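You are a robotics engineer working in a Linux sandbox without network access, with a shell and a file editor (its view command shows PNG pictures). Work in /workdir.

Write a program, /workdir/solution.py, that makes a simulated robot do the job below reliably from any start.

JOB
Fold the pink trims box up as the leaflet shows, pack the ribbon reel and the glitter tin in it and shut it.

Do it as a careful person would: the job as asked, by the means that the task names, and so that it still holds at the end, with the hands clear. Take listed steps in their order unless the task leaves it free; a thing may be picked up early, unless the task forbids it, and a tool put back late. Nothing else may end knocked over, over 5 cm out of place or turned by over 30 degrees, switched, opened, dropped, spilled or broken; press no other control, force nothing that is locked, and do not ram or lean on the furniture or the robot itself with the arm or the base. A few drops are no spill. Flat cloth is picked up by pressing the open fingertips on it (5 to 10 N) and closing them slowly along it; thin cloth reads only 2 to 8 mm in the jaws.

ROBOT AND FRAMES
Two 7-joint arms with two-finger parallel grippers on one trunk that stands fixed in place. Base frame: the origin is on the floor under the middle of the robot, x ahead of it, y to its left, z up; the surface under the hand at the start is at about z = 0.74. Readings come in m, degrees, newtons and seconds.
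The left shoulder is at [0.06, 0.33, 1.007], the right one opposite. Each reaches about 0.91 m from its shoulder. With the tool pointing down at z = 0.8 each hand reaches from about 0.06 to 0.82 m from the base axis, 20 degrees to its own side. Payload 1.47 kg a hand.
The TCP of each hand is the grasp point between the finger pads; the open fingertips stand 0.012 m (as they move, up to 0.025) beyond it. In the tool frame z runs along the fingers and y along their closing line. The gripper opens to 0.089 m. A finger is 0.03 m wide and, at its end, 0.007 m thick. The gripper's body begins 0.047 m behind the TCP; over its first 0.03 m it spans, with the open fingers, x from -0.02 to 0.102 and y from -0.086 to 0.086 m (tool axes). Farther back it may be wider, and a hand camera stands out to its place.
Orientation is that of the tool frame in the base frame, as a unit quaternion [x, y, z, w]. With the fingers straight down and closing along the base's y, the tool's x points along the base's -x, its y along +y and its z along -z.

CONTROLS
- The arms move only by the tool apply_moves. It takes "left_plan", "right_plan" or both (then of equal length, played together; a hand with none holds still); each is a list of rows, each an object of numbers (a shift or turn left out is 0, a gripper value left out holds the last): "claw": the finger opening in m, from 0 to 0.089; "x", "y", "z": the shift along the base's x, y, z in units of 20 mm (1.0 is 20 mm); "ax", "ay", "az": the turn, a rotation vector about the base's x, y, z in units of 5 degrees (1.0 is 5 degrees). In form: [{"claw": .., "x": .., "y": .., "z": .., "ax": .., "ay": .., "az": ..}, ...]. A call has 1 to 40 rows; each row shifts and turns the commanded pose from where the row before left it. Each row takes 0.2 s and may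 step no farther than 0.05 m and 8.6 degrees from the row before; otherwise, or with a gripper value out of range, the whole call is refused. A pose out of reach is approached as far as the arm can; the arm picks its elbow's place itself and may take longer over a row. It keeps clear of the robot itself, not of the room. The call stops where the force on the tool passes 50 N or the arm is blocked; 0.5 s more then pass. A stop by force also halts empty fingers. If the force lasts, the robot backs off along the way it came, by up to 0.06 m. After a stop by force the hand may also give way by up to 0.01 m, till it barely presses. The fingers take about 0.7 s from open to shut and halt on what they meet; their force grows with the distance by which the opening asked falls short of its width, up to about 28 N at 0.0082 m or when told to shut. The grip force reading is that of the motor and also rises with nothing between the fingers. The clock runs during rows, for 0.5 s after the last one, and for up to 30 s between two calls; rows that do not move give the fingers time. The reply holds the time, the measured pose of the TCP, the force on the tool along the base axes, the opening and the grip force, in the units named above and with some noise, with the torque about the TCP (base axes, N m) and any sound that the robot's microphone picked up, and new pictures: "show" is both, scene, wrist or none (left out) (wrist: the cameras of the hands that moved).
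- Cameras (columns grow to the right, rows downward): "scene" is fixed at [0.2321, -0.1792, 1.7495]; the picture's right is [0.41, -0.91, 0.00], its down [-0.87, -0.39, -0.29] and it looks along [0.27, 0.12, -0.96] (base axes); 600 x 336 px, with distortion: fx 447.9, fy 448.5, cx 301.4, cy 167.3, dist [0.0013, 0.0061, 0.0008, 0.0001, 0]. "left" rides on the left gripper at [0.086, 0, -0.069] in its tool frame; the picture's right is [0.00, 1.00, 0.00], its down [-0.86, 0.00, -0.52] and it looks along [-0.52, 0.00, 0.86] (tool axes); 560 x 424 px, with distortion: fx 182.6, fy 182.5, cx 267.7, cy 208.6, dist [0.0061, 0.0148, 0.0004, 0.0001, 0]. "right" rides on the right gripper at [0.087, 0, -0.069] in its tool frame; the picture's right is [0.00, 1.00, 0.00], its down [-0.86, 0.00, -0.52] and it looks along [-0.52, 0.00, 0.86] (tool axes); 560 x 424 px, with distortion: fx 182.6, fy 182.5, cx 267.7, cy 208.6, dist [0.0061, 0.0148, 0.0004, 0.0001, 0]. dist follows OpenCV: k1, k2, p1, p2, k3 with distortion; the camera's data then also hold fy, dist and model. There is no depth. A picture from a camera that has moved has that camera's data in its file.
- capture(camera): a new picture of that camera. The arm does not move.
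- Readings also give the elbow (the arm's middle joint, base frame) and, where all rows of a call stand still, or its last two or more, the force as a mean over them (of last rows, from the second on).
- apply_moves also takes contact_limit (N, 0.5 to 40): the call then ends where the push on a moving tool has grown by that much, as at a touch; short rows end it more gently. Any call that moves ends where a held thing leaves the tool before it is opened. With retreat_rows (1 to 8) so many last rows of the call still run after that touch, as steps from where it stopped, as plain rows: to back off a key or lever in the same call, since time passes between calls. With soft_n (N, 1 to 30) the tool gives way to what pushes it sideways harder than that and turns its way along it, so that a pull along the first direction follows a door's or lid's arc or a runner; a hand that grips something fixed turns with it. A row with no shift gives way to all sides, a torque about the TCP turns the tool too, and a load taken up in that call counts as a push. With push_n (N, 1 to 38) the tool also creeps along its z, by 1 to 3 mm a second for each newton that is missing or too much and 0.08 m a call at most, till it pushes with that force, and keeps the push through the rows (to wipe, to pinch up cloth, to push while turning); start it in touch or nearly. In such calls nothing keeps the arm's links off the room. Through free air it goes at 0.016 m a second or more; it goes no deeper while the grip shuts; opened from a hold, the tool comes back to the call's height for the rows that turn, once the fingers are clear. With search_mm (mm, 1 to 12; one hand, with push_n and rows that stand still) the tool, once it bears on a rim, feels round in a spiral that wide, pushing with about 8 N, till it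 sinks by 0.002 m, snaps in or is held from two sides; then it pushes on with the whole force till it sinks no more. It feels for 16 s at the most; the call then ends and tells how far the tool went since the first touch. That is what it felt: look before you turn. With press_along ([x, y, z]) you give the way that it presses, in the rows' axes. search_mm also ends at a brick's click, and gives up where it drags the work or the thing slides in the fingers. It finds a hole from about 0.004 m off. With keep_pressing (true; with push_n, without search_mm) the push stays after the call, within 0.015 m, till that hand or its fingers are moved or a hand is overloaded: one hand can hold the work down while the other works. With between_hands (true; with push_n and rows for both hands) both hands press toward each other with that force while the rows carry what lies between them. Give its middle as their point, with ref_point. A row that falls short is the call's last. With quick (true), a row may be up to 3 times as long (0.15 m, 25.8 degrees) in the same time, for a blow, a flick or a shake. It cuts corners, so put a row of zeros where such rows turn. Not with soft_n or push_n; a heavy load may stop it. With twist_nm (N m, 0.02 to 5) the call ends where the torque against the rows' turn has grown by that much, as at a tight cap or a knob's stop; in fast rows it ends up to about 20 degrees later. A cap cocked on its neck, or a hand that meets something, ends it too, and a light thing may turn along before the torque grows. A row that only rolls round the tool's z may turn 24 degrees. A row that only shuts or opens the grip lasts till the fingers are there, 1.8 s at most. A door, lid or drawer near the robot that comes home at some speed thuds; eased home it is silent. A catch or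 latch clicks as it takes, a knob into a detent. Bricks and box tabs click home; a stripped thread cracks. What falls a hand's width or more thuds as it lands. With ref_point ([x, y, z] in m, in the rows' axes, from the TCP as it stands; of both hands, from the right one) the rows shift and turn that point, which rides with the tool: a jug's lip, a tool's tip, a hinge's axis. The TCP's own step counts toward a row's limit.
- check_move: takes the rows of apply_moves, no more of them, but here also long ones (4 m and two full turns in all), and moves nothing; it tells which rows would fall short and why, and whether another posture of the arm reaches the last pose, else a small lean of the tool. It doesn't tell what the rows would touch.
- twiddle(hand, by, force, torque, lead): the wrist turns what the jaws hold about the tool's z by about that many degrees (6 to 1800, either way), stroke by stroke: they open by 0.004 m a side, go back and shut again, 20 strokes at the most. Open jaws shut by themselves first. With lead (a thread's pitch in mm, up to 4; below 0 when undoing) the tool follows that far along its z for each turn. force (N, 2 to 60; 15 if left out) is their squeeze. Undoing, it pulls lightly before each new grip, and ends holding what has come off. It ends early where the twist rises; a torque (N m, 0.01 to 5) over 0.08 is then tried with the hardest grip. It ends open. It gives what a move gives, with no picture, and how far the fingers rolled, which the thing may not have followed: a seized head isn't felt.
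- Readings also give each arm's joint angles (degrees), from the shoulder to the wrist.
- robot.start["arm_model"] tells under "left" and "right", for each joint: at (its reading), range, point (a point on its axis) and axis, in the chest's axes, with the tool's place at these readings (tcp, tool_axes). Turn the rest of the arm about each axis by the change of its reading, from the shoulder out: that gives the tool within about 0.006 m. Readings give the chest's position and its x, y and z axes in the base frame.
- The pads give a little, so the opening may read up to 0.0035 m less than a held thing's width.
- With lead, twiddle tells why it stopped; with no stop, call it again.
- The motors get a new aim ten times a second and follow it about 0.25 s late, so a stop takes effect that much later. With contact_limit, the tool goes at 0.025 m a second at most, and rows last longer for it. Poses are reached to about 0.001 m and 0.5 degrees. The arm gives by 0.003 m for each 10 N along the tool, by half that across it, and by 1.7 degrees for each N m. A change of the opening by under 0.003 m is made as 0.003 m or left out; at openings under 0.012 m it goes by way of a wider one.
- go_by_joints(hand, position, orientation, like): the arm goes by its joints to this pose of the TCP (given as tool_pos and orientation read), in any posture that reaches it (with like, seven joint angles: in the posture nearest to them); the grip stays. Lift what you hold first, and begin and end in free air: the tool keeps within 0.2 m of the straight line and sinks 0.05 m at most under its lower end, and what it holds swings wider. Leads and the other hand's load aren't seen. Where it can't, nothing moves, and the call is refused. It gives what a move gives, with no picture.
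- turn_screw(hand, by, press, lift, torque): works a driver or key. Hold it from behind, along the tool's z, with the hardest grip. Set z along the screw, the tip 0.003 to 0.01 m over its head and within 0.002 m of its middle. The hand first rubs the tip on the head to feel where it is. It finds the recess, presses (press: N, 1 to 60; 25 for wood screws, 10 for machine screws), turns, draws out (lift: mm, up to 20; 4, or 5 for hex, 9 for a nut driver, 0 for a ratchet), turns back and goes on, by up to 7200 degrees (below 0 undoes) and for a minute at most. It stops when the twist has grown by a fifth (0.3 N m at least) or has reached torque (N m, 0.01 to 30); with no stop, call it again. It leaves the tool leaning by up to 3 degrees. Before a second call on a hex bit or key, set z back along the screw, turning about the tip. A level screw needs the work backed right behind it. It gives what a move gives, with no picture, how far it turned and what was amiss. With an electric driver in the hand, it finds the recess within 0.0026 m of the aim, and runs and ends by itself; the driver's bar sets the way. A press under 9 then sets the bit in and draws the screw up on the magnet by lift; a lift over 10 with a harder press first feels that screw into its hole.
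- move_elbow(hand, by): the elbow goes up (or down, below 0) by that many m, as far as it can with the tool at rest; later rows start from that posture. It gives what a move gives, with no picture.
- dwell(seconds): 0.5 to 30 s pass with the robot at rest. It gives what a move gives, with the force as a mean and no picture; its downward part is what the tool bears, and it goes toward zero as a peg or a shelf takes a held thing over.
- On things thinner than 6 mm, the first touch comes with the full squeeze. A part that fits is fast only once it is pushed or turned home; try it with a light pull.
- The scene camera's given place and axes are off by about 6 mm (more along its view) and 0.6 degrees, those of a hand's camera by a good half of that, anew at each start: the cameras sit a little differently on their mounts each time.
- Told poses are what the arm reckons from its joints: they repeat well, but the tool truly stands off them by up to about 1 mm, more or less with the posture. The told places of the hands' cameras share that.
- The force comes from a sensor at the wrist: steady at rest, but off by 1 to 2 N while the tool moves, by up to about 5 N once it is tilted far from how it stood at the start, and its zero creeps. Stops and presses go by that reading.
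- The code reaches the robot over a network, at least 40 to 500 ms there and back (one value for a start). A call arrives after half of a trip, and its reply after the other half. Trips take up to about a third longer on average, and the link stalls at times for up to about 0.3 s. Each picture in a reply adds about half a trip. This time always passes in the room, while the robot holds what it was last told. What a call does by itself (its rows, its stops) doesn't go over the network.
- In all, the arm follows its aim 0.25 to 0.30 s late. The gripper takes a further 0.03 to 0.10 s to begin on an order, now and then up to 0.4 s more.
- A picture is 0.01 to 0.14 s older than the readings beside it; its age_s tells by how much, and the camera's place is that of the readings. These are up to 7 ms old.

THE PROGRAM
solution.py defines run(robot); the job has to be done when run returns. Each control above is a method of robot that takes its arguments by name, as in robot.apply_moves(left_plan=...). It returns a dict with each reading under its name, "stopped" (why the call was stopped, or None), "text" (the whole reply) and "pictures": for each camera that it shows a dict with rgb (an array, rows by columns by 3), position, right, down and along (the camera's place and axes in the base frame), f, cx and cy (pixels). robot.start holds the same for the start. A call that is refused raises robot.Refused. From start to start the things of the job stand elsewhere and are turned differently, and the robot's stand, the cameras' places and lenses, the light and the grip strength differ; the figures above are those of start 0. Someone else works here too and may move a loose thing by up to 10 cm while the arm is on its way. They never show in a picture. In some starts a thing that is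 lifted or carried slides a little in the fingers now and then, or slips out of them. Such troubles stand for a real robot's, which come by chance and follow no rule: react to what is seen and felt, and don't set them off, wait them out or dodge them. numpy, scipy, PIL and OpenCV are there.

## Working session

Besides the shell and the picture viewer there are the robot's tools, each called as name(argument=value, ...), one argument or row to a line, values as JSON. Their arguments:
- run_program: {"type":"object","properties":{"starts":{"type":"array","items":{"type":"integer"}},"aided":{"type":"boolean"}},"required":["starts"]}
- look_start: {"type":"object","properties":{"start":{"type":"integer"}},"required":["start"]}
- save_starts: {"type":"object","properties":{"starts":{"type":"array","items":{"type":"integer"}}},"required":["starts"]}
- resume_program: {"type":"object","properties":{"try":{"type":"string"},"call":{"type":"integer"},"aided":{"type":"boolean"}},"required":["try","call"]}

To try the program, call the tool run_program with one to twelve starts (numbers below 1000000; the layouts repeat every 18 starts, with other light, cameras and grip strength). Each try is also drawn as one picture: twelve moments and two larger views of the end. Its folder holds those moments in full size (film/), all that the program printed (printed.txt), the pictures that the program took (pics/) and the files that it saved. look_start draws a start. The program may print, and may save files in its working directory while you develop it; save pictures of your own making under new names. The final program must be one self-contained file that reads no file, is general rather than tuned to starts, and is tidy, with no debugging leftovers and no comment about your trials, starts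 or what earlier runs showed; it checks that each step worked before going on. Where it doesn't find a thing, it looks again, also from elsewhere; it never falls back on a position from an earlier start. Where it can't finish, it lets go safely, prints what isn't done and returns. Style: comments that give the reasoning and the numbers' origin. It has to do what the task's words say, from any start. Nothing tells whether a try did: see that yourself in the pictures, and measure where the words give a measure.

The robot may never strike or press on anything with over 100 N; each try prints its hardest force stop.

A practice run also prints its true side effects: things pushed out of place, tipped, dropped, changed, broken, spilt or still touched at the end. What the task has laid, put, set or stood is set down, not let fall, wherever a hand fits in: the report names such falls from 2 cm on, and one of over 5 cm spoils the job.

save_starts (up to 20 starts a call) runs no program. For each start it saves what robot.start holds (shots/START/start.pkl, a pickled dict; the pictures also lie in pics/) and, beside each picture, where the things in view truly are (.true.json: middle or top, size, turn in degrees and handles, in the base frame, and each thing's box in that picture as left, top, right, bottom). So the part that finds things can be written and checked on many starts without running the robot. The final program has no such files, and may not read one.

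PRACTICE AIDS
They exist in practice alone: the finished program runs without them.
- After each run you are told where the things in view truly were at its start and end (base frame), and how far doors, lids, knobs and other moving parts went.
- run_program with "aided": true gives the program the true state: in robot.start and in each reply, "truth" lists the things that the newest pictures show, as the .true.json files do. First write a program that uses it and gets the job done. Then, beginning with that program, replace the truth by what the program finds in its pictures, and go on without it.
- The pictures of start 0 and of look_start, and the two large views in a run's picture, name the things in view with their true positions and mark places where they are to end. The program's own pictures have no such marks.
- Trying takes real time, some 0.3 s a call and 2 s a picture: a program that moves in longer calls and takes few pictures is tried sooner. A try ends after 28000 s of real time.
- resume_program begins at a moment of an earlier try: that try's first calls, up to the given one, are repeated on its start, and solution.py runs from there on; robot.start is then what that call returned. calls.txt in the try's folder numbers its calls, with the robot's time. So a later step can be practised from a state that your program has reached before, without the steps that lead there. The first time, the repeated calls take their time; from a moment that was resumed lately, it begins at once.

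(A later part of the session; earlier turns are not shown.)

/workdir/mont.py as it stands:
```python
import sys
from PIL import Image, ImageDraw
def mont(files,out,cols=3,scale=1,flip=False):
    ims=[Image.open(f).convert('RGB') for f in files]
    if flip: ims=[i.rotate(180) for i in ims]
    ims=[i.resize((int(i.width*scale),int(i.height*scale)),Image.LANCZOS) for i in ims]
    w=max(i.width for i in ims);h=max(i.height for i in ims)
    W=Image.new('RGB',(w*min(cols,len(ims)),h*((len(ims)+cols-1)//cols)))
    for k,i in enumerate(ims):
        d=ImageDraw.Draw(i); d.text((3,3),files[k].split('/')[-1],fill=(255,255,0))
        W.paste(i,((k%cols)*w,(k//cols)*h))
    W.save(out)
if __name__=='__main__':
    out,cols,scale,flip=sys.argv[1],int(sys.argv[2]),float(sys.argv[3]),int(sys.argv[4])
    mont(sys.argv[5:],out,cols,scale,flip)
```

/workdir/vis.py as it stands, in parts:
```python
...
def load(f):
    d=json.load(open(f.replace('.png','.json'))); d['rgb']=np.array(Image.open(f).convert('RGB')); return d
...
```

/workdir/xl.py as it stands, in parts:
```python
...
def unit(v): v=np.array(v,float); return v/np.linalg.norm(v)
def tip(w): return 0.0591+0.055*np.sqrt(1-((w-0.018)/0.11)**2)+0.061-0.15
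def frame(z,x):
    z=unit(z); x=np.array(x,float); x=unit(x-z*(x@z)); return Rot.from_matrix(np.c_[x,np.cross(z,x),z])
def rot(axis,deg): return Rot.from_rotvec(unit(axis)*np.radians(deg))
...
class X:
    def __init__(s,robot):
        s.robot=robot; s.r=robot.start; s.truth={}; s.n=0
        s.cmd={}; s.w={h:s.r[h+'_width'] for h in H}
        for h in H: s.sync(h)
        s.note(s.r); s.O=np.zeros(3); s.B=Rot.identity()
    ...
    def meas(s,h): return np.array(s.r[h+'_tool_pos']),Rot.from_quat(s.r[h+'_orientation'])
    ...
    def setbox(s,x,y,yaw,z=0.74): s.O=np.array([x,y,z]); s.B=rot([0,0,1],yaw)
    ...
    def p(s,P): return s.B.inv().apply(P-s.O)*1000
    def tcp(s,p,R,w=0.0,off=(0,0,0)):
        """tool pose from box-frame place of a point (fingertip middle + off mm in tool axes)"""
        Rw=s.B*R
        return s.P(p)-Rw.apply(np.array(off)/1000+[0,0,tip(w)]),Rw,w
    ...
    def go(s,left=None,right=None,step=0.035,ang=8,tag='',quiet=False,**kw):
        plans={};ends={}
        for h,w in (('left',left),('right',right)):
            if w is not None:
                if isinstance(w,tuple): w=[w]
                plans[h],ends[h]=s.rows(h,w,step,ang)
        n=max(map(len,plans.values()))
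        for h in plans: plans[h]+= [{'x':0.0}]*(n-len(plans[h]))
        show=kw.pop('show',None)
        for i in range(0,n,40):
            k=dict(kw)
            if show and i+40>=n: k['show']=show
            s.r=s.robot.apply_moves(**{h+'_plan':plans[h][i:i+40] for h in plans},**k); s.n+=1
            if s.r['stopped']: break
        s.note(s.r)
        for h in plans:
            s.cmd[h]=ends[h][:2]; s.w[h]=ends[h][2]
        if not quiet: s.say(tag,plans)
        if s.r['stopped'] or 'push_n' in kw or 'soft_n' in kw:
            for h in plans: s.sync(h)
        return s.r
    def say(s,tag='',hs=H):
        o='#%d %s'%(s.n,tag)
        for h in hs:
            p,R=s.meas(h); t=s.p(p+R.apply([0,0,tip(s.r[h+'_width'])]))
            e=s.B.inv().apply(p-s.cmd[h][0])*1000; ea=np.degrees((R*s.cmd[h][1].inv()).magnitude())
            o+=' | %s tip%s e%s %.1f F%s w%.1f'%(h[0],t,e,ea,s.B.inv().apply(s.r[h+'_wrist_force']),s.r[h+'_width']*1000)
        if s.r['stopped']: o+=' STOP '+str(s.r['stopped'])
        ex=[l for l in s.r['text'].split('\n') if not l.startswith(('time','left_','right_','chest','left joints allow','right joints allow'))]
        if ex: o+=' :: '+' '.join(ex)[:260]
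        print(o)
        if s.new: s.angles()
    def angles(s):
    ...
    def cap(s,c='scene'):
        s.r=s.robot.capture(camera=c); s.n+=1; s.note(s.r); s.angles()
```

run_program(
  starts=[0],
  aided=true,
)

```text
start 0: the program ran to its end; ended at 37 s after 21 calls; force stops 0; side effects: none; picture: runs/003_start0/film.png
truly, at the start (base frame, m): pink trims box middle [0.537, -0.191, 0.741], turned 168.0 degrees; ribbon reel middle [0.443, 0.145, 0.755], turned -130.0 degrees; pink trims box inside top [0.536, -0.193, 0.743], turned 168.0 degrees; glitter tin middle [0.512, 0.087, 0.754], turned -130.0 degrees; pink trims box left lid wing middle [0.6, -0.404, 0.741], turned to 0.0 degrees (shut 90.0, open 0.0); pink trims box lid middle [0.496, -0.378, 0.741], turned to 0.0 degrees (shut 90.0, open 0.0); pink trims box back wall middle [0.516, -0.287, 0.741], turned to -0.0 degrees (shut 90.0, open 0.0); pink trims box left back ear middle [0.631, -0.312, 0.741], turned to 0.0 degrees (shut 90.0, open 0.0); pink trims box lid flap middle [0.477, -0.465, 0.741], turned to 0.0 degrees (shut 90.0, open 0.0); pink trims box right lid wing middle [0.391, -0.359, 0.741], turned to 0.0 degrees (shut 90.0, open 0.0); pink trims box left side middle [0.652, -0.217, 0.741], turned to -0.0 degrees (shut 90.0, open 0.0); ribbon board middle [0.477, 0.116, 0.743], turned -130.0 degrees; pink trims box right back ear middle [0.4, -0.262, 0.741], turned to 0.0 degrees (shut 90.0, open 0.0); pink trims box right side middle [0.421, -0.166, 0.741], turned to -0.0 degrees (shut 90.0, open 0.0); trims box leaflet middle [0.807, -0.179, 0.873], turned -92.0 degrees; pink trims box right front ear middle [0.442, -0.071, 0.741], turned to -0.0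 degrees (shut 90.0, open 0.0)
truly, at the end (base frame, m): pink trims box middle [0.537, -0.191, 0.741], turned 168.0 degrees; ribbon reel middle [0.443, 0.145, 0.755], turned -130.0 degrees; pink trims box inside top [0.536, -0.193, 0.743], turned 168.0 degrees; glitter tin middle [0.512, 0.087, 0.754], turned -130.0 degrees; pink trims box right side middle [0.421, -0.166, 0.741], turned to -0.0 degrees (shut 90.0, open 0.0); pink trims box wall top middle [0.564, -0.066, 0.741], turned to -0.0 degrees (shut 90.0, open 0.0); pink trims box front wall middle [0.557, -0.095, 0.741], turned to -0.0 degrees (shut 90.0, open 0.0); pink trims box inner wall middle [0.57, -0.038, 0.741], turned to -0.0 degrees (shut 90.0, open 0.0); pink trims box right back ear middle [0.4, -0.262, 0.741], turned to 0.0 degrees (shut 90.0, open 0.0); pink trims box right front ear middle [0.442, -0.071, 0.741], turned to -0.0 degrees (shut 90.0, open 0.0); pink trims box left front ear middle [0.673, -0.121, 0.741], turned to -0.0 degrees (shut 90.0, open 0.0); pink trims box back wall middle [0.516, -0.287, 0.741], turned to -0.0 degrees (shut 90.0, open 0.0); pink trims box right lid wing middle [0.391, -0.359, 0.741], turned to 0.0 degrees (shut 90.0, open 0.0); ribbon board middle [0.477, 0.116, 0.743], turned -130.0 degrees; pink trims box left side middle [0.652, -0.217, 0.741], turned to -0.0 degrees (shut 90.0, open 0.0); pink trims box lid middle [0.496, -0.378, 0.741], turned to 0.0 degrees (shut 90.0, open 0.0)
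truly, parts that move: pink trims box left lid wing turns from 90 (shut) to 0 (open) degrees: 0 at the start, 0 to 0 on the way, 0 at the end; pink trims box lid turns from 90 (shut) to 0 (open) degrees: 0 at the start, 0 to 0 on the way, 0 at the end; pink trims box back wall turns from 90 (shut) to 0 (open) degrees: -0 at the start, -0 to -0 on the way, -0 at the end; pink trims box left back ear turns from 90 (shut) to 0 (open) degrees: 0 at the start, 0 to 0 on the way, 0 at the end; pink trims box lid flap turns from 90 (shut) to 0 (open) degrees: 0 at the start, 0 to 0 on the way, 0 at the end; pink trims box right lid wing turns from 90 (shut) to 0 (open) degrees: 0 at the start, 0 to 0 on the way, 0 at the end; pink trims box left side turns from 90 (shut) to 0 (open) degrees: -0 at the start, -0 to -0 on the way, -0 at the end; pink trims box right back ear turns from 90 (shut) to 0 (open) degrees: 0 at the start, 0 to 0 on the way, 0 at the end
.0, 0)
#10  | l tip[  23.5 -116.7   84.9] e[ 56.1 -73.4  93.3] 32.7 F[-0.   0.1  0. ] w0.0 | r tip[158.7  27.8  61.3] e[ 1.8 -2.4 66.3] 1.1 F[0.2 0.  0.1] w0.0
      BW=-0 FW=-0 IW=-0 LFE=-0 LS=-0 lid=0 RBE=0 RFE=-0 RLW=0 RS=-0 WT=-0 ([0.537, -0.191, 0.741], 168.0, 0)
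#11  | r tip[157.8  29.5  67.1] e[ 0.8 -0.7 66.4] 0.7 F[-0.   0.2  0.1] w0.0
      BW=-0 FW=-0 IW=-0 LFE=-0 LS=-0 lid=0 RBE=0 RFE=-0 RLW=0 RS=-0 WT=-0 ([0.537, -0.191, 0.741], 168.0, 0)
#12  | r tip[156.   28.5  67.4] e[ 1.1 -1.7 66.7] 1.0 F[-0.1 -0.2  0.4] w0.0
      BW=-0 FW=-0 IW=-0 LFE=-0 LS=-0 lid=0 RBE=0 RFE=-0 RLW=0 RS=-0 WT=-0 ([0.537, -0.191, 0.741], 168.0, 0)
#13  | r tip[155.5  27.9  67.3] e[ 1.5 -2.3 66.6] 1.0 F[ 0.1 -0.3  0. ] w0.0
      BW=-0 FW=-0 IW=-0 LFE=-0 LS=-0 lid=0 RBE=0 RFE=-0 RLW=0 RS=-0 WT=-0 ([0.537, -0.191, 0.741], 168.0, 0)
#14  | r tip[154.7  27.3  67.2] e[ 1.7 -2.9 66.5] 1.0 F[ 0.  -0.1  0. ] w0.0
      BW=-0 FW=-0 IW=-0 LFE=-0 LS=-0 lid=0 RBE=0 RFE=-0 RLW=0 RS=-0 WT=-0 ([0.537, -0.191, 0.741], 168.0, 0)
#15  | r tip[154.8  27.3  67.2] e[ 2.8 -2.8 66.5] 1.0 F[ 0.1  0.1 -0.1] w0.0
      BW=-0 FW=-0 IW=-0 LFE=-0 LS=-0 lid=0 RBE=0 RFE=-0 RLW=0 RS=-0 WT=-0 ([0.537, -0.191, 0.741], 168.0, 0)
#16  | r tip[153.1  27.9  67.2] e[ 2.1 -2.3 66.5] 1.1 F[-0.   0.1  0.4] w0.0
      BW=-0 FW=-0 IW=-0 LFE=-0 LS=-0 lid=0 RBE=0 RFE=-0 RLW=0 RS=-0 WT=-0 ([0.537, -0.191, 0.741], 168.0, 0)
#17  | r tip[153.2  27.6  67.3] e[ 3.2 -2.6 66.6] 1.0 F[-0.3 -0.3  0. ] w0.0
      BW=-0 FW=-0 IW=-0 LFE=-0 LS=-0 lid=0 RBE=0 RFE=-0 RLW=0 RS=-0 WT=-0 ([0.537, -0.191, 0.741], 168.0, 0)
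#18  | r tip[152.   27.8  67.3] e[ 3.  -2.4 66.6] 1.1 F[-0.  -0.3  0.3] w0.0
      BW=-0 FW=-0 IW=-0 LFE=-0 LS=-0 lid=0 RBE=0 RFE=-0 RLW=0 RS=-0 WT=-0 ([0.537, -0.191, 0.741], 168.0, 0)
#19  | r tip[151.5  27.6  67.4] e[ 3.6 -2.7 66.7] 1.4 F[ 0.1  0.1 -0.1] w0.0
      BW=-0 FW=-0 IW=-0 LFE=-0 LS=-0 lid=0 RBE=0 RFE=-0 RLW=0 RS=-0 WT=-0 ([0.537, -0.191, 0.741], 168.0, 0)
#20  | r tip[150.7  27.1  68.5] e[ 3.8 -3.2 67.8] 1.4 F[-0.   0.1 -0.1] w0.0
      BW=-0 FW=-0 IW=-0 LFE=-0 LS=-0 lid=0 RBE=0 RFE=-0 RLW=0 RS=-0 WT=-0 ([0.537, -0.191, 0.741], 168.0, 0)
#20  | l tip[  23.6 -116.6   84.9] e[ 56.2 -73.3  93.3] 32.7 F[0.1 0.3 0. ] w0.0 | r tip[150.7  27.1  68.5] e[ 3.8 -3.2 67.8] 1.4 F[-0.   0.1 -0.1] w0.0
      BW=-0 FW=-0 IW=-0 LFE=-0 LS=-0 lid=0 RBE=0 RFE=-0 RLW=0 RS=-0 WT=-0 ([0.537, -0.191, 0.741], 168.0, 0)
      BW=-0 FW=-0 IW=-0 LFE=-0 LS=-0 lid=0 RBE=0 RFE=-0 RLW=0 RS=-0 WT=-0 ([0.537, -0.191, 0.741], 168.0, 0)
```

```bash
cd /workdir; grep -v '^      ' runs/003_start0/printed.txt | head -14; python3 mont.py tmp/m.png 3 1 0 runs/003_start0/pics/00[1-9]*.png
```

```text
/workdir/runs/003_start0 <class 'list'>
#1  | l tip[  24.1 -114.4  126.4] e[ 56.6 -71.2  67.8] 32.1 F[ 0.2 -0.3 -0.1] w0.0 | r tip[154.3  30.2 118.9] e[-0.7  0.1 -1.1] 0.2 F[ 0.  -0.6 -0.1] w0.0 :: left hand out of reach, approached as far as the arm can: row 10 (row 10: joint 7 at its end (1 is at the shoulder); short by 0.007 m and 2.0 degrees)
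#2  | l tip[  23.7 -117.4  101.1] e[ 56.2 -74.1  92.5] 32.2 F[ 0.4  0.2 -0.1] w0.0 :: left hand out of reach, approached as far as the arm can: row 2 (row 2: joint 7 at its end (1 is at the shoulder); short by 0.024 m and 0.0 degrees)
#3  | l tip[  23.7 -116.7   86.7] e[ 56.3 -73.4  93.1] 32.7 F[ 0.1  0.  -0.3] w0.0
#4  | l tip[  23.6 -116.7   86.9] e[ 56.2 -73.4  93.3] 32.7 F[ 0.2  0.  -0.3] w0.0
#5  | l tip[  23.5 -116.7   84.8] e[ 56.1 -73.4  93.2] 32.7 F[ 0.2  0.2 -0.1] w0.0
#6  | l tip[  23.5 -116.7   84.9] e[ 56.1 -73.4  93.3] 32.7 F[ 0.1  0.3 -0.2] w0.0
#7  | l tip[  23.5 -116.7   84.9] e[ 56.1 -73.4  93.3] 32.7 F[ 0.2  0.2 -0.4] w0.0
#8  | r tip[157.3  29.1  74.2] e[ 0.3 -1.1 66.2] 0.6 F[0.4 0.1 0.2] w0.0 :: right hand out of reach, approached as far as the arm can: row 2 (row 2: joint 2, 7 at its end (1 is at the shoulder); short by 0.01 m and 0.0 degrees)
#9  | r tip[158.8  27.6  61.2] e[ 1.8 -2.6 66.2] 1.1 F[0.1 0.1 0. ] w0.0
#10  | r tip[158.7  27.8  61.3] e[ 1.8 -2.4 66.3] 1.1 F[0.2 0.  0.1] w0.0
#10  | l tip[  23.5 -116.7   84.9] e[ 56.1 -73.4  93.3] 32.7 F[-0.   0.1  0. ] w0.0 | r tip[158.7  27.8  61.3] e[ 1.8 -2.4 66.3] 1.1 F[0.2 0.  0.1] w0.0
#11  | r tip[157.8  29.5  67.1] e[ 0.8 -0.7 66.4] 0.7 F[-0.   0.2  0.1] w0.0
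#12  | r tip[156.   28.5  67.4] e[ 1.1 -1.7 66.7] 1.0 F[-0.1 -0.2  0.4] w0.0
```

View /workdir/tmp/m.png

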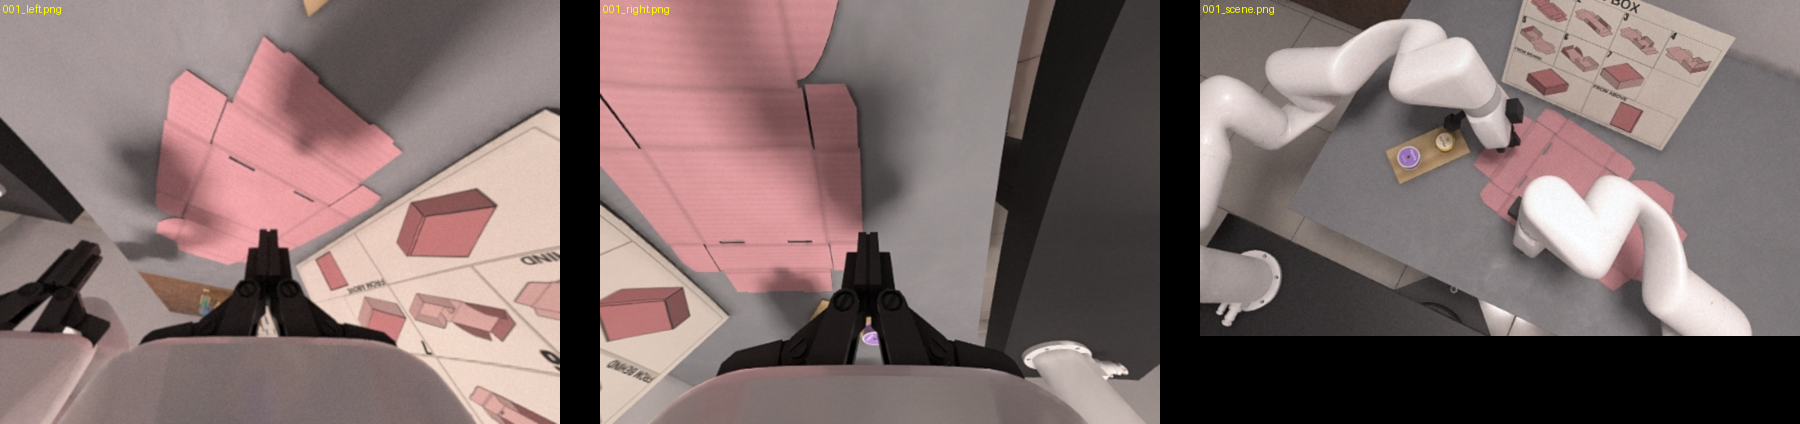

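```bash
cd /workdir; cat >> xl.py <<'EOF'

class Kin:
    def __init__(s,m,chest):
        s.q0=np.radians(m['at']); s.lim=np.radians(m['range']); s.pt=np.array(m['point'])+chest
        s.ax=np.array([unit(a) for a in m['axis']]); s.tcp=np.array(m['tcp'])+chest
        s.R=Rot.from_matrix(np.array(m['tool_axes']).T).as_matrix()
        s.K=np.array([[[0,-a[2],a[1]],[a[2],0,-a[0]],[-a[1],a[0],0]] for a in s.ax]); s.K2=s.K@s.K
    def fk(s,q):
        R=np.eye(3); t=np.zeros(3); P=np.zeros((7,3)); A=np.zeros((7,3)); d=q-s.q0
        Rs=np.eye(3)+np.sin(d)[:,None,None]*s.K+(1-np.cos(d))[:,None,None]*s.K2
        for i in range(7):
            P[i]=R@s.pt[i]+t; A[i]=R@s.ax[i]
            R=R@Rs[i]; t=P[i]-R@s.pt[i]
        return R@s.tcp+t,R@s.R,P,A
    def ik(s,p,R,q,it=60,bias=0.3):
        q=q.copy(); Rm=R.as_matrix()
        for k in range(it):
            pp,RR,P,A=s.fk(q)
            e=np.r_[p-pp,0.3*Rot.from_matrix(Rm@RR.T).as_rotvec()]
            J=np.r_[np.cross(A,pp-P).T,0.3*A.T]
            Ji=J.T@np.linalg.inv(J@J.T+1e-4*np.eye(6))
            g=np.zeros(7); g[2]=-q[2]
            m=0.35; g+=3*(np.clip(s.lim[:,0]+m-q,0,None)-np.clip(q-s.lim[:,1]+m,0,None))
            dq=Ji@e+(bias if k<it-6 else 0)*(g-Ji@(J@g))
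            q=np.clip(q+dq*min(1,0.4/np.abs(dq).max()),s.lim[:,0],s.lim[:,1])
        return q,np.linalg.norm(e)
    def solve(s,p,R,hand):
        best=None
        sh=s.pt[0]; az=np.arctan2(p[1]-sh[1],p[0]-sh[0])*s.ax[0][2]
        for j7 in (-2.2,0,2.2):
            q,e=s.ik(p,R,np.array([az,0,0,1.4,0,1.3,j7]))
            c=e*1000+abs(q[2])+abs(q[4])*0.3+max(0,abs(q[6])-2.4)
            if best is None or c<best[0]: best=(c,q,e)
        return best[1:]
def jgo(x,h,wp,tag=''):
    import pickle
    if not hasattr(x,'kin'):
        st=x.robot.start if 'arm_model' in x.robot.start else pickle.load(open('/workdir/shots/0/start.pkl','rb'))
        x.kin={k:Kin(st['arm_model'][k],np.array(st['chest position'])) for k in H}
    q,e=x.kin[h].solve(wp[0],wp[1],h)
    x.r=x.robot.go_by_joints(hand=h,position=[float(v) for v in wp[0]],orientation=[float(v) for v in wp[1].as_quat()],like=[float(v) for v in np.degrees(q)]); x.n+=1
    x.cmd[h]=wp[:2]; x.new={}; x.say(tag+' jgo %s e%.1f got %s'%(np.degrees(q).round(),e*1000,np.round(x.r[h+'_joint angles'])),[h])
    if abs(wp[2]-x.w[h])>1e-4: x.go(**{h:wp},quiet=True)
EOF
sed -i "s/        if s.new: s.angles()/        if s.new and s.r.get('pictures') and s.shown: s.angles()/; s/        show=kw.pop('show',None)/        show=kw.pop('show',None); s.shown=bool(show)/; s/s.truth={}; s.n=0/s.truth={}; s.n=0; s.shown=False/" xl.py
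cat > solution.py <<'EOF'
import sys,os; sys.path.insert(0,'/workdir')
from xl import *
def run(robot):
    x=X(robot); x.setbox(0.537,-0.191,167.6)
    RL=rot([1,0,0],30)*frame([0,0,-1],[1,0,0])
    RR=rot([0,1,0],0)*frame([0,0,-1],[0,1,0])
    jgo(x,'right',x.tcp([160,40,120],RR))
    jgo(x,'left',x.tcp([-30,-40,120],RL))
    x.go(left=x.tcp([-30,-40,12],RL))
    x.go(left=x.tcp([-30,-40,-5],RL),contact_limit=2,step=0.001)
    x.go(left=x.cmd['left']+(0,3))
    x.go(left=(x.cmd['left'][0]-[0,0,0.002],x.cmd['left'][1],0))
    x.go(left=x.cmd['left']+(0,3))
    x.go(left=x.cmd['left']+(0,3))
    x.go(right=x.tcp([157,40,8],RR),show='both')
    x.go(right=x.tcp([157,40,-5],RR),contact_limit=2,step=0.001)
    x.go(right=x.cmd['right']+(0,3))
    x.say()
    x.go(right=x.tcp([157,40,0.7],RR))
    for u in range(155,146,-1):
        x.go(right=x.tcp([u,40,0.7],RR)+(2,))
    x.say()
    x.cap()
EOF
```

```text
(no output)
```

run_program(
  starts=[0],
  aided=true,
)

```text
start 0: the program ran to its end; ended at 41 s after 24 calls; force stops 0; side effects: trims box is still touched; trims box right side is still touched; picture: runs/004_start0/film.png
truly, at the start (base frame, m): pink trims box middle [0.537, -0.191, 0.741], turned 168.0 degrees; ribbon reel middle [0.443, 0.145, 0.755], turned -130.0 degrees; pink trims box inside top [0.536, -0.193, 0.743], turned 168.0 degrees; glitter tin middle [0.512, 0.087, 0.754], turned -130.0 degrees; pink trims box left lid wing middle [0.6, -0.404, 0.741], turned to 0.0 degrees (shut 90.0, open 0.0); pink trims box lid middle [0.496, -0.378, 0.741], turned to 0.0 degrees (shut 90.0, open 0.0); pink trims box back wall middle [0.516, -0.287, 0.741], turned to -0.0 degrees (shut 90.0, open 0.0); pink trims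 box left back ear middle [0.631, -0.312, 0.741], turned to 0.0 degrees (shut 90.0, open 0.0); pink trims box lid flap middle [0.477, -0.465, 0.741], turned to 0.0 degrees (shut 90.0, open 0.0); pink trims box right lid wing middle [0.391, -0.359, 0.741], turned to 0.0 degrees (shut 90.0, open 0.0); pink trims box left side middle [0.652, -0.217, 0.741], turned to -0.0 degrees (shut 90.0, open 0.0); ribbon board middle [0.477, 0.116, 0.743], turned -130.0 degrees; pink trims box right back ear middle [0.4, -0.262, 0.741], turned to 0.0 degrees (shut 90.0, open 0.0); pink trims box right side middle [0.421, -0.166, 0.741], turned to -0.0 degrees (shut 90.0, open 0.0); trims box leaflet middle [0.807, -0.179, 0.873], turned -92.0 degrees; pink trims box right front ear middle [0.442, -0.071, 0.741], turned to -0.0 degrees (shut 90.0, open 0.0)
truly, at the end (base frame, m): pink trims box middle [0.54, -0.192, 0.741], turned 168.0 degrees; ribbon reel middle [0.443, 0.145, 0.755], turned -130.0 degrees; pink trims box inside top [0.54, -0.194, 0.743], turned 168.0 degrees; glitter tin middle [0.512, 0.087, 0.754], turned -130.0 degrees; pink trims box right side middle [0.425, -0.168, 0.741], turned to 0.0 degrees (shut 90.0, open 0.0); pink trims box front wall middle [0.561, -0.096, 0.742], turned to 0.0 degrees (shut 90.0, open 0.0); pink trims box right back ear middle [0.404, -0.263, 0.742], turned to 0.0 degrees (shut 90.0, open 0.0); pink trims box wall top middle [0.567, -0.067, 0.742], turned to -0.0 degrees (shut 90.0, open 0.0); pink trims box left front ear middle [0.676, -0.122, 0.742], turned to 0.0 degrees (shut 90.0, open 0.0); pink trims box left side middle [0.656, -0.217, 0.742], turned to 0.0 degrees (shut 90.0, open 0.0); pink trims box inner wall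 middle [0.573, -0.038, 0.742], turned to -0.0 degrees (shut 90.0, open 0.0); pink trims box right front ear middle [0.445, -0.072, 0.742], turned to 0.0 degrees (shut 90.0, open 0.0); pink trims box back wall middle [0.519, -0.288, 0.741], turned to -0.0 degrees (shut 90.0, open 0.0); pink trims box right lid wing middle [0.395, -0.36, 0.742], turned to 0.0 degrees (shut 90.0, open 0.0); pink trims box left back ear middle [0.635, -0.313, 0.742], turned to 0.0 degrees (shut 90.0, open 0.0); pink trims box lid middle [0.5, -0.379, 0.741], turned to 0.0 degrees (shut 90.0, open 0.0)
truly, parts that move: pink trims box left lid wing turns from 90 (shut) to 0 (open) degrees: 0 at the start, 0 to 0 on the way, 0 at the end; pink trims box lid turns from 90 (shut) to 0 (open) degrees: 0 at the start, 0 to 0 on the way, 0 at the end; pink trims box back wall turns from 90 (shut) to 0 (open) degrees: -0 at the start, -0 to -0 on the way, -0 at the end; pink trims box left back ear turns from 90 (shut) to 0 (open) degrees: 0 at the start, 0 to 0 on the way, 0 at the end; pink trims box lid flap turns from 90 (shut) to 0 (open) degrees: 0 at the start, 0 to 0 on the way, 0 at the end; pink trims box right lid wing turns from 90 (shut) to 0 (open) degrees: 0 at the start, 0 to 0 on the way, 0 at the end; pink trims box left side turns from 90 (shut) to 0 (open) degrees: -0 at the start, -0 to -0 on the way, 0 at the end; pink trims box right back ear turns from 90 (shut) to 0 (open) degrees: 0 at the start, 0 to 0 on the way, 0 at the end
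.2] 0.1 F[0.  0.3 0.7] w0.0 STOP stopped in row 11 (left hand): the force on the tool changed by as much as was asked; the commanded pose now lies on the row's line, as far along as the tool got :: stopped in row 11 (left hand): the force on the tool changed by as much as was asked; the commanded pose now lies on the row's line, as far along as the tool got
#7  | l tip[-30.  -40.1   5.2] e[0. 0. 0.] 0.0 F[-0.2  0.1  0.4] w0.0
#8  | l tip[-30.3 -40.    5. ] e[-0.2  0.2  1.8] 0.1 F[ 0.4 -0.   2.4] w0.0
#9  | l tip[-30.3 -39.9   5. ] e[-0.2  0.2  1.8] 0.2 F[0.2 0.  3.1] w0.0
#10  | l tip[-30.3 -39.9   5. ] e[-0.2  0.2  1.8] 0.2 F[0.6 0.1 2.7] w0.0
#11  | r tip[157.8  40.1   7.5] e[ 0.8  0.1 -0.5] 0.2 F[0.  0.  0.2] w0.0
      BW=0 FW=0 IW=-0 LBE=0 LFE=0 LS=0 lid=-0 RBE=0 RFE=0 RLW=-0 RS=0 WT=-0 ([0.537, -0.192, 0.741], 168.0, 0)
#12  | r tip[157.5  39.9   0.3] e[ 0.5 -0.   5.3] 0.2 F[0.2 0.1 0.2] w0.0 STOP stopped in row 11 (right hand): the force on the tool changed by as much as was asked; the commanded pose now lies on the row's line, as far along as the tool got :: stopped in row 11 (right hand): the force on the tool changed by as much as was asked; the commanded pose now lies on the row's line, as far along as the tool got
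#13  | r tip[157.4  39.9   0.3] e[-0.1 -0.   0. ] 0.0 F[ 0.1  0.3 -0.2] w0.0
#13  | l tip[-30.4 -40.    5.2] e[-0.3  0.1  2. ] 0.0 F[-0.1  0.4  0.7] w0.0 | r tip[157.4  39.9   0.3] e[-0.1 -0.   0. ] 0.0 F[ 0.1  0.3 -0.2] w0.0
#14  | r tip[156.9  40.8   0.5] e[-0.1  0.8 -0.2] 0.2 F[-0.   0.1 -0.1] w0.0
#15  | r tip[154.3  40.    0.5] e[-0.7  0.1 -0.2] 0.2 F[ 0.   0.3 -0.2] w0.0
#16  | r tip[153.   40.4   0.4] e[-1.   0.5 -0.3] 0.2 F[-0.1  0.4  0.2] w0.0
#17  | r tip[153.1  40.3   0.4] e[ 0.1  0.4 -0.3] 0.2 F[-0.2  0.4 -0.1] w0.0
#18  | r tip[151.2  40.2   0.5] e[-0.8  0.2 -0.2] 0.1 F[ 0.1 -0.1 -0.5] w0.0
#19  | r tip[150.7  39.5   0.5] e[-0.3 -0.4 -0.2] 0.2 F[-0.1  0.1 -0.5] w0.0
#20  | r tip[149.7  40.2   0.4] e[-0.4  0.3 -0.3] 0.1 F[ 0.7  0.6 -0.1] w0.0
#21  | r tip[148.2  39.9   0.6] e[-0.8 -0.  -0.1] 0.2 F[ 0.7 -0.2  0.2] w0.0
#22  | r tip[148.3  40.    0.4] e[ 0.3  0.1 -0.3] 0.2 F[ 0.1 -0.3 -0.2] w0.0
#23  | r tip[146.7  40.4   0.3] e[-0.4  0.4 -0.4] 0.1 F[ 0.7 -0.1  0.5] w0.0
#23  | l tip[-30.6 -40.1   5.2] e[-0.5 -0.   2. ] 0.1 F[-0.4 -0.1  0.7] w0.0 | r tip[146.7  40.4   0.3] e[-0.4  0.4 -0.4] 0.1 F[ 0.7 -0.1  0.5] w0.0
      BW=-0 FW=0 IW=-0 LBE=0 LFE=0 LS=0 lid=0 RBE=0 RFE=0 RLW=0 RS=0 WT=-0 ([0.54, -0.192, 0.741], 168.0, 0)
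```

```bash
cd /workdir; python3 - <<'EOF'
import re
s=open('xl.py').read()
s=s.replace("if s.r['stopped']: o+=' STOP '+str(s.r['stopped'])","")
s=s.replace("' '.join(ex)[:260]","' '.join(ex).replace('the force on the tool changed by as much as was asked; the commanded pose now lies on the row\\'s line, as far along as the tool got','TOUCH')[:220]")
s+='''
def hold(x,h,n=12):
    x.go(**{h:x.cmd[h]+(x.w[h],3)},push_n=n,keep_pressing=True,press_along=[0,0,-1],tag='hold')
def touch(x,h,d,n=2,**k):
    p,R=x.cmd[h]; x.go(**{h:(p+x.B.apply(np.array(d)/1000),R,x.w[h])},contact_limit=n,step=0.001,tag='touch',**k)
    p,R=x.meas(h); return x.p(p+R.apply([0,0,tip(x.w[h])]))
'''
open('xl.py','w').write(s)
EOF
cat > solution.py <<'EOF'
import sys,os; sys.path.insert(0,'/workdir')
from xl import *
def run(robot):
    x=X(robot); x.setbox(0.537,-0.191,167.6)
    RL=rot([1,0,0],30)*frame([0,0,-1],[1,0,0])
    RR=rot([0,1,0],0)*frame([0,0,-1],[0,1,0])
    jgo(x,'right',x.tcp([160,40,120],RR))
    jgo(x,'left',x.tcp([-30,-40,120],RL))
    x.go(left=x.tcp([-30,-40,10],RL),right=x.tcp([157,40,8],RR))
    hold(x,'left')
    t=touch(x,'right',[0,0,-12])
    t=touch(x,'right',[-12,0,0],3)
    u0=t[0]-7-53.5
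    def arc(a,d=1.0): a=np.radians(a); return x.tcp([u0+7+(53.5-d)*np.cos(a)+1.5*np.sin(a),40,t[2]+53.5*np.sin(a)],RR)+(2,)
    x.go(right=arc(0))
    for a in (5,10,20,30,40,50):
        x.go(right=arc(a),show='wrist' if a in (10,30,50) else None)
    x.say()
    x.cap()
    x.go(right=x.tcp([170,40,45],RR),show='wrist')
    x.cap('left')
EOF
```

```text
(no output)
```

run_program(
  starts=[0],
  aided=true,
)

```text
start 0: the program ran to its end; ended at 31 s after 18 calls; force stops 0; side effects: trims box is still touched; picture: runs/005_start0/film.png
truly, at the start (base frame, m): pink trims box middle [0.537, -0.191, 0.741], turned 168.0 degrees; ribbon reel middle [0.443, 0.145, 0.755], turned -130.0 degrees; pink trims box inside top [0.536, -0.193, 0.743], turned 168.0 degrees; glitter tin middle [0.512, 0.087, 0.754], turned -130.0 degrees; pink trims box left lid wing middle [0.6, -0.404, 0.741], turned to 0.0 degrees (shut 90.0, open 0.0); pink trims box lid middle [0.496, -0.378, 0.741], turned to 0.0 degrees (shut 90.0, open 0.0); pink trims box back wall middle [0.516, -0.287, 0.741], turned to -0.0 degrees (shut 90.0, open 0.0); pink trims box left back ear middle [0.631, -0.312, 0.741], turned to 0.0 degrees (shut 90.0, open 0.0); pink trims box lid flap middle [0.477, -0.465, 0.741], turned to 0.0 degrees (shut 90.0, open 0.0); pink trims box right lid wing middle [0.391, -0.359, 0.741], turned to 0.0 degrees (shut 90.0, open 0.0); pink trims box left side middle [0.652, -0.217, 0.741], turned to -0.0 degrees (shut 90.0, open 0.0); ribbon board middle [0.477, 0.116, 0.743], turned -130.0 degrees; pink trims box right back ear middle [0.4, -0.262, 0.741], turned to 0.0 degrees (shut 90.0, open 0.0); pink trims box right side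 middle [0.421, -0.166, 0.741], turned to -0.0 degrees (shut 90.0, open 0.0); trims box leaflet middle [0.807, -0.179, 0.873], turned -92.0 degrees; pink trims box right front ear middle [0.442, -0.071, 0.741], turned to -0.0 degrees (shut 90.0, open 0.0)
truly, at the end (base frame, m): pink trims box middle [0.538, -0.193, 0.741], turned 168.0 degrees; ribbon reel middle [0.443, 0.145, 0.755], turned -130.0 degrees; pink trims box inside top [0.537, -0.194, 0.743], turned 168.0 degrees; glitter tin middle [0.512, 0.087, 0.754], turned -130.0 degrees; pink trims box front wall middle [0.559, -0.097, 0.741], turned to 0.0 degrees (shut 90.0, open 0.0); pink trims box wall top middle [0.565, -0.067, 0.742], turned to -0.0 degrees (shut 90.0, open 0.0); pink trims box right side middle [0.422, -0.167, 0.741], turned to 0.0 degrees (shut 90.0, open 0.0); pink trims box left front ear middle [0.674, -0.123, 0.741], turned to 0.0 degrees (shut 90.0, open 0.0); pink trims box right back ear middle [0.401, -0.262, 0.742], turned to 0.0 degrees (shut 90.0, open 0.0); pink trims box left side middle [0.653, -0.218, 0.741], turned to 0.0 degrees (shut 90.0, open 0.0); pink trims box inner wall middle [0.572, -0.039, 0.742], turned to -0.0 degrees (shut 90.0, open 0.0); pink trims box back wall middle [0.516, -0.289, 0.741], turned to 0.0 degrees (shut 90.0, open 0.0); pink trims box right front ear middle [0.443, -0.072, 0.741], turned to 0.0 degrees (shut 90.0, open 0.0); pink trims box left back ear middle [0.632, -0.313, 0.742], turned to 0.0 degrees (shut 90.0, open 0.0); pink trims box right lid wing middle [0.391, -0.359, 0.742], turned to 0.0 degrees (shut 90.0, open 0.0); trims box leaflet middle [0.807, -0.179, 0.873], turned -92.0 degrees
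truly, parts that move: pink trims box left lid wing turns from 90 (shut) to 0 (open) degrees: 0 at the start, 0 to 0 on the way, 0 at the end; pink trims box lid turns from 90 (shut) to 0 (open) degrees: 0 at the start, 0 to 0 on the way, -0 at the end; pink trims box back wall turns from 90 (shut) to 0 (open) degrees: -0 at the start, -0 to -0 on the way, 0 at the end; pink trims box left back ear turns from 90 (shut) to 0 (open) degrees: 0 at the start, 0 to 0 on the way, 0 at the end; pink trims box lid flap turns from 90 (shut) to 0 (open) degrees: 0 at the start, 0 to 0 on the way, 0 at the end; pink trims box right lid wing turns from 90 (shut) to 0 (open) degrees: 0 at the start, 0 to 0 on the way, 0 at the end; pink trims box left side turns from 90 (shut) to 0 (open) degrees: -0 at the start, -0 to -0 on the way, 0 at the end; pink trims box right back ear turns from 90 (shut) to 0 (open) degrees: 0 at the start, 0 to 0 on the way, 0 at the end
#1  jgo [ 23. -18.  -0. 150.  -0.  48. 126.] e0.0 got [ 25. -18.  -2. 150.  -1.  48. 126.] | r tip[160.   40.  131.1] e[ 0.   0.  -1.1] 0.2 F[-0.1 -0.2  0.2] w88.9
#3  jgo [  23.   44.   18.   76.   19.   51. -168.] e0.0 got [  23.   44.   18.   76.   20.   51. -169.] | l tip[-30.5 -45.6 130.6] e[-0.5  0.4  0. ] 0.3 F[ 0.  -0.1 -0.1] w88.9
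#5  | l tip[-29.8 -39.6   9.7] e[ 0.1  0.4 -0.3] 0.2 F[-0.2 -0.  -0.1] w0.0 | r tip[157.2  40.1   7.8] e[ 0.2 -0.  -0.2] 0.3 F[-0.2  0.2  0.4] w0.0
#6 hold | l tip[-31.4 -39.6   4.3] e[-1.4  0.3 -5.8] 0.3 F[ 2.  -1.7  8.4] w0.0
#7 touch | r tip[157.9  40.4   0.2] e[0.9 0.4 4.2] 0.2 F[-0.1 -0.2  0.3] w0.0 :: stopped in row 11 (right hand): TOUCH
#8 touch | r tip[155.   40.1   0.4] e[ 9.1 -0.2  0.2] 0.2 F[-0.2  0.3  0.3] w0.0 :: stopped in row 5 (right hand): TOUCH
#9  | r tip[153.9  40.1   0.4] e[-0.1  0.1 -0. ] 0.2 F[ 0.1 -0.3  0.7] w0.0
#10  | r tip[154.5  39.9   4.5] e[ 0.6 -0.1 -0.6] 0.2 F[-0.1  0.1  0. ] w0.0
#11  | r tip[153.3  40.1   9.5] e[-0.1  0.1 -0.2] 0.2 F[-0.3  0.3  0.3] w0.0
      BW=0 FW=0 IW=-0 LBE=0 LFE=0 LS=0 lid=-0 RBE=0 RFE=0 RLW=0 RS=0 WT=-0 ([0.538, -0.193, 0.741], 168.0, 0)
#12  | r tip[151.2  39.7  18.1] e[-0.  -0.3 -0.6] 0.2 F[-0.5 -0.3 -0.3] w0.0
#13  | r tip[147.8  40.   26.7] e[ 0.1 -0.  -0.5] 0.2 F[0.1 0.2 0.2] w0.0
      BW=0 FW=0 IW=-0 LBE=0 LFE=0 LS=0 lid=-0 RBE=0 RFE=0 RLW=0 RS=0 WT=-0 ([0.538, -0.193, 0.741], 168.0, 0)
#14  | r tip[142.   40.1  34.4] e[-0.6  0.1 -0.4] 0.2 F[ 0.2 -0.1 -0.1] w0.0
#15  | r tip[135.8  40.4  41. ] e[-0.6  0.4 -0.4] 0.1 F[ 0.4 -0.1  0. ] w0.0
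      BW=0 FW=0 IW=-0 LBE=0 LFE=0 LS=0 lid=-0 RBE=0 RFE=0 RLW=0 RS=0 WT=-0 ([0.538, -0.193, 0.741], 168.0, 0)
#15  | l tip[-32.2 -39.    4. ] e[-0.7  0.5 -0.3] 0.3 F[ 2.1 -1.7 11.4] w0.0 | r tip[135.8  40.4  41. ] e[-0.6  0.4 -0.4] 0.1 F[ 0.4 -0.1  0. ] w0.0
      BW=0 FW=0 IW=-0 LBE=0 LFE=0 LS=0 lid=-0 RBE=0 RFE=0 RLW=0 RS=0 WT=-0 ([0.538, -0.193, 0.741], 168.0, 0)
      BW=0 FW=0 IW=-0 LBE=0 LFE=0 LS=0 lid=-0 RBE=0 RFE=0 RLW=0 RS=0 WT=-0 ([0.538, -0.193, 0.741], 168.0, 0)
#17  | r tip[170.3  39.9  44.4] e[ 0.4 -0.1 -0.6] 0.3 F[0.6 0.  0. ] w0.0
      BW=0 FW=0 IW=-0 LBE=0 LFE=0 LS=0 RBE=0 RFE=0 RLW=0 RS=0 WT=-0 ([0.538, -0.193, 0.741], 168.0, 0)
      BW=0 FW=0 IW=-0 LBE=0 LFE=0 LS=0 RBE=0 RFE=0 RLW=0 RS=0 WT=-0 ([0.538, -0.193, 0.741], 168.0, 0)
```

```bash
cd /workdir; cat > solution.py <<'EOF'
import sys,os; sys.path.insert(0,'/workdir')
from xl import *
def run(robot):
    x=X(robot); x.setbox(0.537,-0.191,167.6); x.w={'left':0,'right':0}
    RR=rot([0,1,0],0)*frame([0,0,-1],[0,1,0])
    x.go(right=x.tcp([154,40,1.2],RR))
    t=touch(x,'right',[-12,0,0],3)
    u0=t[0]-53.5
    def arc(a,d=1.5): a=np.radians(a); return x.tcp([u0+(53.5-d)*np.cos(a)+1.5*np.sin(a),40,1.2+53.5*np.sin(a)],RR)+(2,)
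    x.go(right=arc(0,0.7))
    x.go(right=arc(0))
    for a in (3,6,10,20,30,40,50):
        x.go(right=arc(a),show='wrist' if a in (10,30,50) else None)
    x.say()
    x.go(right=x.tcp([170,40,45],RR),show='wrist')
EOF
```

```text
(no output)
```

resume_program(
  try="005_start0",
  call=7,
  aided=true,
)

```text
start 0: the program ran to its end; ended at 34 s after 12 calls; force stops 0; side effects: trims box is still touched; picture: runs/006_start0/film.png
truly, at the start (base frame, m): pink trims box middle [0.537, -0.191, 0.741], turned 168.0 degrees; ribbon reel middle [0.443, 0.145, 0.755], turned -130.0 degrees; pink trims box inside top [0.536, -0.193, 0.743], turned 168.0 degrees; glitter tin middle [0.512, 0.087, 0.754], turned -130.0 degrees; pink trims box left lid wing middle [0.6, -0.404, 0.741], turned to 0.0 degrees (shut 90.0, open 0.0); pink trims box lid middle [0.496, -0.378, 0.741], turned to 0.0 degrees (shut 90.0, open 0.0); pink trims box back wall middle [0.516, -0.287, 0.741], turned to -0.0 degrees (shut 90.0, open 0.0); pink trims box left back ear middle [0.631, -0.312, 0.741], turned to 0.0 degrees (shut 90.0, open 0.0); pink trims box lid flap middle [0.477, -0.465, 0.741], turned to 0.0 degrees (shut 90.0, open 0.0); pink trims box right lid wing middle [0.391, -0.359, 0.741], turned to 0.0 degrees (shut 90.0, open 0.0); pink trims box left side middle [0.652, -0.217, 0.741], turned to -0.0 degrees (shut 90.0, open 0.0); ribbon board middle [0.477, 0.116, 0.743], turned -130.0 degrees; pink trims box right back ear middle [0.4, -0.262, 0.741], turned to 0.0 degrees (shut 90.0, open 0.0); pink trims box right side middle [0.421, -0.166, 0.741], turned to -0.0 degrees (shut 90.0, open 0.0); trims box leaflet middle [0.807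, -0.179, 0.873], turned -92.0 degrees; pink trims box right front ear middle [0.442, -0.071, 0.741], turned to -0.0 degrees (shut 90.0, open 0.0)
truly, at the end (base frame, m): pink trims box middle [0.538, -0.193, 0.741], turned 168.0 degrees; ribbon reel middle [0.443, 0.145, 0.755], turned -130.0 degrees; pink trims box inside top [0.537, -0.194, 0.743], turned 168.0 degrees; glitter tin middle [0.512, 0.087, 0.754], turned -130.0 degrees; pink trims box front wall middle [0.559, -0.097, 0.741], turned to 0.0 degrees (shut 90.0, open 0.0); pink trims box wall top middle [0.565, -0.067, 0.742], turned to -0.0 degrees (shut 90.0, open 0.0); pink trims box right side middle [0.422, -0.167, 0.741], turned to 0.0 degrees (shut 90.0, open 0.0); pink trims box left front ear middle [0.674, -0.123, 0.741], turned to 0.0 degrees (shut 90.0, open 0.0); pink trims box right back ear middle [0.401, -0.262, 0.742], turned to 0.0 degrees (shut 90.0, open 0.0); pink trims box left side middle [0.653, -0.218, 0.741], turned to 0.0 degrees (shut 90.0, open 0.0); pink trims box inner wall middle [0.572, -0.039, 0.742], turned to -0.0 degrees (shut 90.0, open 0.0); pink trims box back wall middle [0.517, -0.289, 0.741], turned to 0.0 degrees (shut 90.0, open 0.0); pink trims box right front ear middle [0.443, -0.072, 0.742], turned to 0.0 degrees (shut 90.0, open 0.0); pink trims box left back ear middle [0.632, -0.313, 0.742], turned to 0.0 degrees (shut 90.0, open 0.0); pink trims box right lid wing middle [0.391, -0.359, 0.742], turned to 0.0 degrees (shut 90.0, open 0.0); trims box leaflet middle [0.807, -0.179, 0.873], turned -92.0 degrees
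truly, parts that move: pink trims box left lid wing turns from 90 (shut) to 0 (open) degrees: 0 at the start, 0 to 0 on the way, 0 at the end; pink trims box lid turns from 90 (shut) to 0 (open) degrees: 0 at the start, 0 to 0 on the way, -0 at the end; pink trims box back wall turns from 90 (shut) to 0 (open) degrees: -0 at the start, -0 to -0 on the way, 0 at the end; pink trims box left back ear turns from 90 (shut) to 0 (open) degrees: 0 at the start, 0 to 0 on the way, 0 at the end; pink trims box lid flap turns from 90 (shut) to 0 (open) degrees: 0 at the start, 0 to 0 on the way, 0 at the end; pink trims box right lid wing turns from 90 (shut) to 0 (open) degrees: 0 at the start, 0 to 0 on the way, 0 at the end; pink trims box left side turns from 90 (shut) to 0 (open) degrees: -0 at the start, -0 to -0 on the way, 0 at the end; pink trims box right back ear turns from 90 (shut) to 0 (open) degrees: 0 at the start, 0 to 0 on the way, 0 at the end
#1  | r tip[153.2  39.4   1.5] e[-0.8 -0.6  0.3] 0.3 F[ 0.1 -0.2  0. ] w0.0
#2 touch | r tip[148.2  39.3   2.2] e[ 6.2 -0.7  1. ] 0.4 F[0.8 0.8 2.7] w0.0 :: stopped in row 7 (right hand): TOUCH
#3  | r tip[147.9  39.3   2.1] e[ 0.5 -0.7  0.9] 0.2 F[ 2.8 -0.7  4.1] w0.0
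#4  | r tip[147.8  39.4   2.1] e[ 1.2 -0.6  0.9] 0.2 F[ 3.  -0.6  4.7] w0.0
#5  | r tip[147.1  40.5   3.3] e[ 0.4  0.5 -0.7] 0.2 F[ 0.2 -0.3  0.5] w0.0
#6  | r tip[148.   40.7   5.9] e[ 1.5  0.6 -0.9] 0.1 F[ 0.   0.3 -0.1] w0.0
#7  | r tip[147.6  39.9   9.6] e[ 1.5 -0.1 -0.8] 0.2 F[ 0.1  0.  -0.1] w0.0
      BW=0 FW=0 IW=-0 LBE=0 LFE=0 LS=0 lid=-0 RBE=0 RFE=0 RLW=0 RS=0 WT=-0 ([0.538, -0.193, 0.741], 168.0, 0)
#8  | r tip[144.8  40.5  18.4] e[ 0.8  0.6 -1.1] 0.2 F[ 0.3  0.1 -0.5] w0.0
#9  | r tip[141.   39.8  26.7] e[ 0.6 -0.2 -1.2] 0.2 F[-0.   0.1 -0.1] w0.0
      BW=0 FW=0 IW=-0 LBE=0 LFE=0 LS=0 lid=-0 RBE=0 RFE=0 RLW=0 RS=0 WT=-0 ([0.538, -0.193, 0.741], 168.0, 0)
#10  | r tip[136.   40.4  34.5] e[ 0.6  0.4 -1. ] 0.2 F[ 0.  -0.1  0. ] w0.0
#11  | r tip[129.9  39.8  40.9] e[ 0.7 -0.2 -1.2] 0.2 F[-0.3 -0.3 -0.2] w0.0
      BW=0 FW=0 IW=-0 LBE=0 LFE=0 LS=0 lid=-0 RBE=0 RFE=0 RLW=0 RS=0 WT=-0 ([0.538, -0.193, 0.741], 168.0, 0)
#11  | l tip[-32.2 -39.    4. ] e[-0.3  0.1  0. ] 0.2 F[ 2.1 -1.5 11.7] w0.0 | r tip[129.9  39.8  40.9] e[ 0.7 -0.2 -1.2] 0.2 F[-0.3 -0.3 -0.2] w0.0
      BW=0 FW=0 IW=-0 LBE=0 LFE=0 LS=0 lid=-0 RBE=0 RFE=0 RLW=0 RS=0 WT=-0 ([0.538, -0.193, 0.741], 168.0, 0)
#12  | r tip[170.7  39.9  43.5] e[ 0.8 -0.1 -1.5] 0.2 F[-0.1 -0.2  0.1] w0.0
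      BW=0 FW=0 IW=-0 LBE=0 LFE=0 LS=0 RBE=0 RFE=0 RLW=0 RS=0 WT=-0 ([0.538, -0.193, 0.741], 168.0, 0)
```

```bash
cd /workdir; cat > solution.py <<'EOF'
import sys,os; sys.path.insert(0,'/workdir')
from xl import *
def run(robot):
    x=X(robot); x.setbox(0,0,0)
    # right hand horizontal, pointing to +y, closing along base x, camera below?
    R=frame([0,1,-0.3],[0,0,1])
    jgo(x,'right',x.tcp([470,-20,200],R,0.04))
    RL=frame([0,0,-1],[0,-1,0])
    RL=rot([1,0,0],-50)*RL
    for d in (110,80):
        p=x.tcp([470,30+d-80,200],RL,0.089)
        jgo(x,'left',p)
        x.cap('left')
    x.go(right=x.tcp([470,-20,200],R,0.0)); x.cap('left')
    jgo(x,'left',x.tcp([450,200,250],frame([0,0,-1],[-1,0,0]),0.089))
    R0=frame([0,0,-1],[1,0,0])
    jgo(x,'right',x.tcp([400,-560,100],R0,0))
    for ax,a in (('y',0),('y',10),('y',20),('y',30),('y',45),('y',-20),('x',5),('x',10),('x',20),('x',30),('x',45),('x',55)):
        R=rot([1,0,0] if ax=='x' else [0,1,0],a)*R0
        x.go(right=x.tcp([400,-560,18],R,0),quiet=True)
        x.go(right=x.tcp([400,-560,-5],R,0),contact_limit=2,step=0.001,quiet=True)
        p,R=x.meas('right'); print(ax,a,x.p(p+R.apply([0,0,tip(0)])),x.r['right_wrist_force'])
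        x.go(right=x.tcp([400,-560,25],R,0),quiet=True)
EOF
```

```text
(no output)
```

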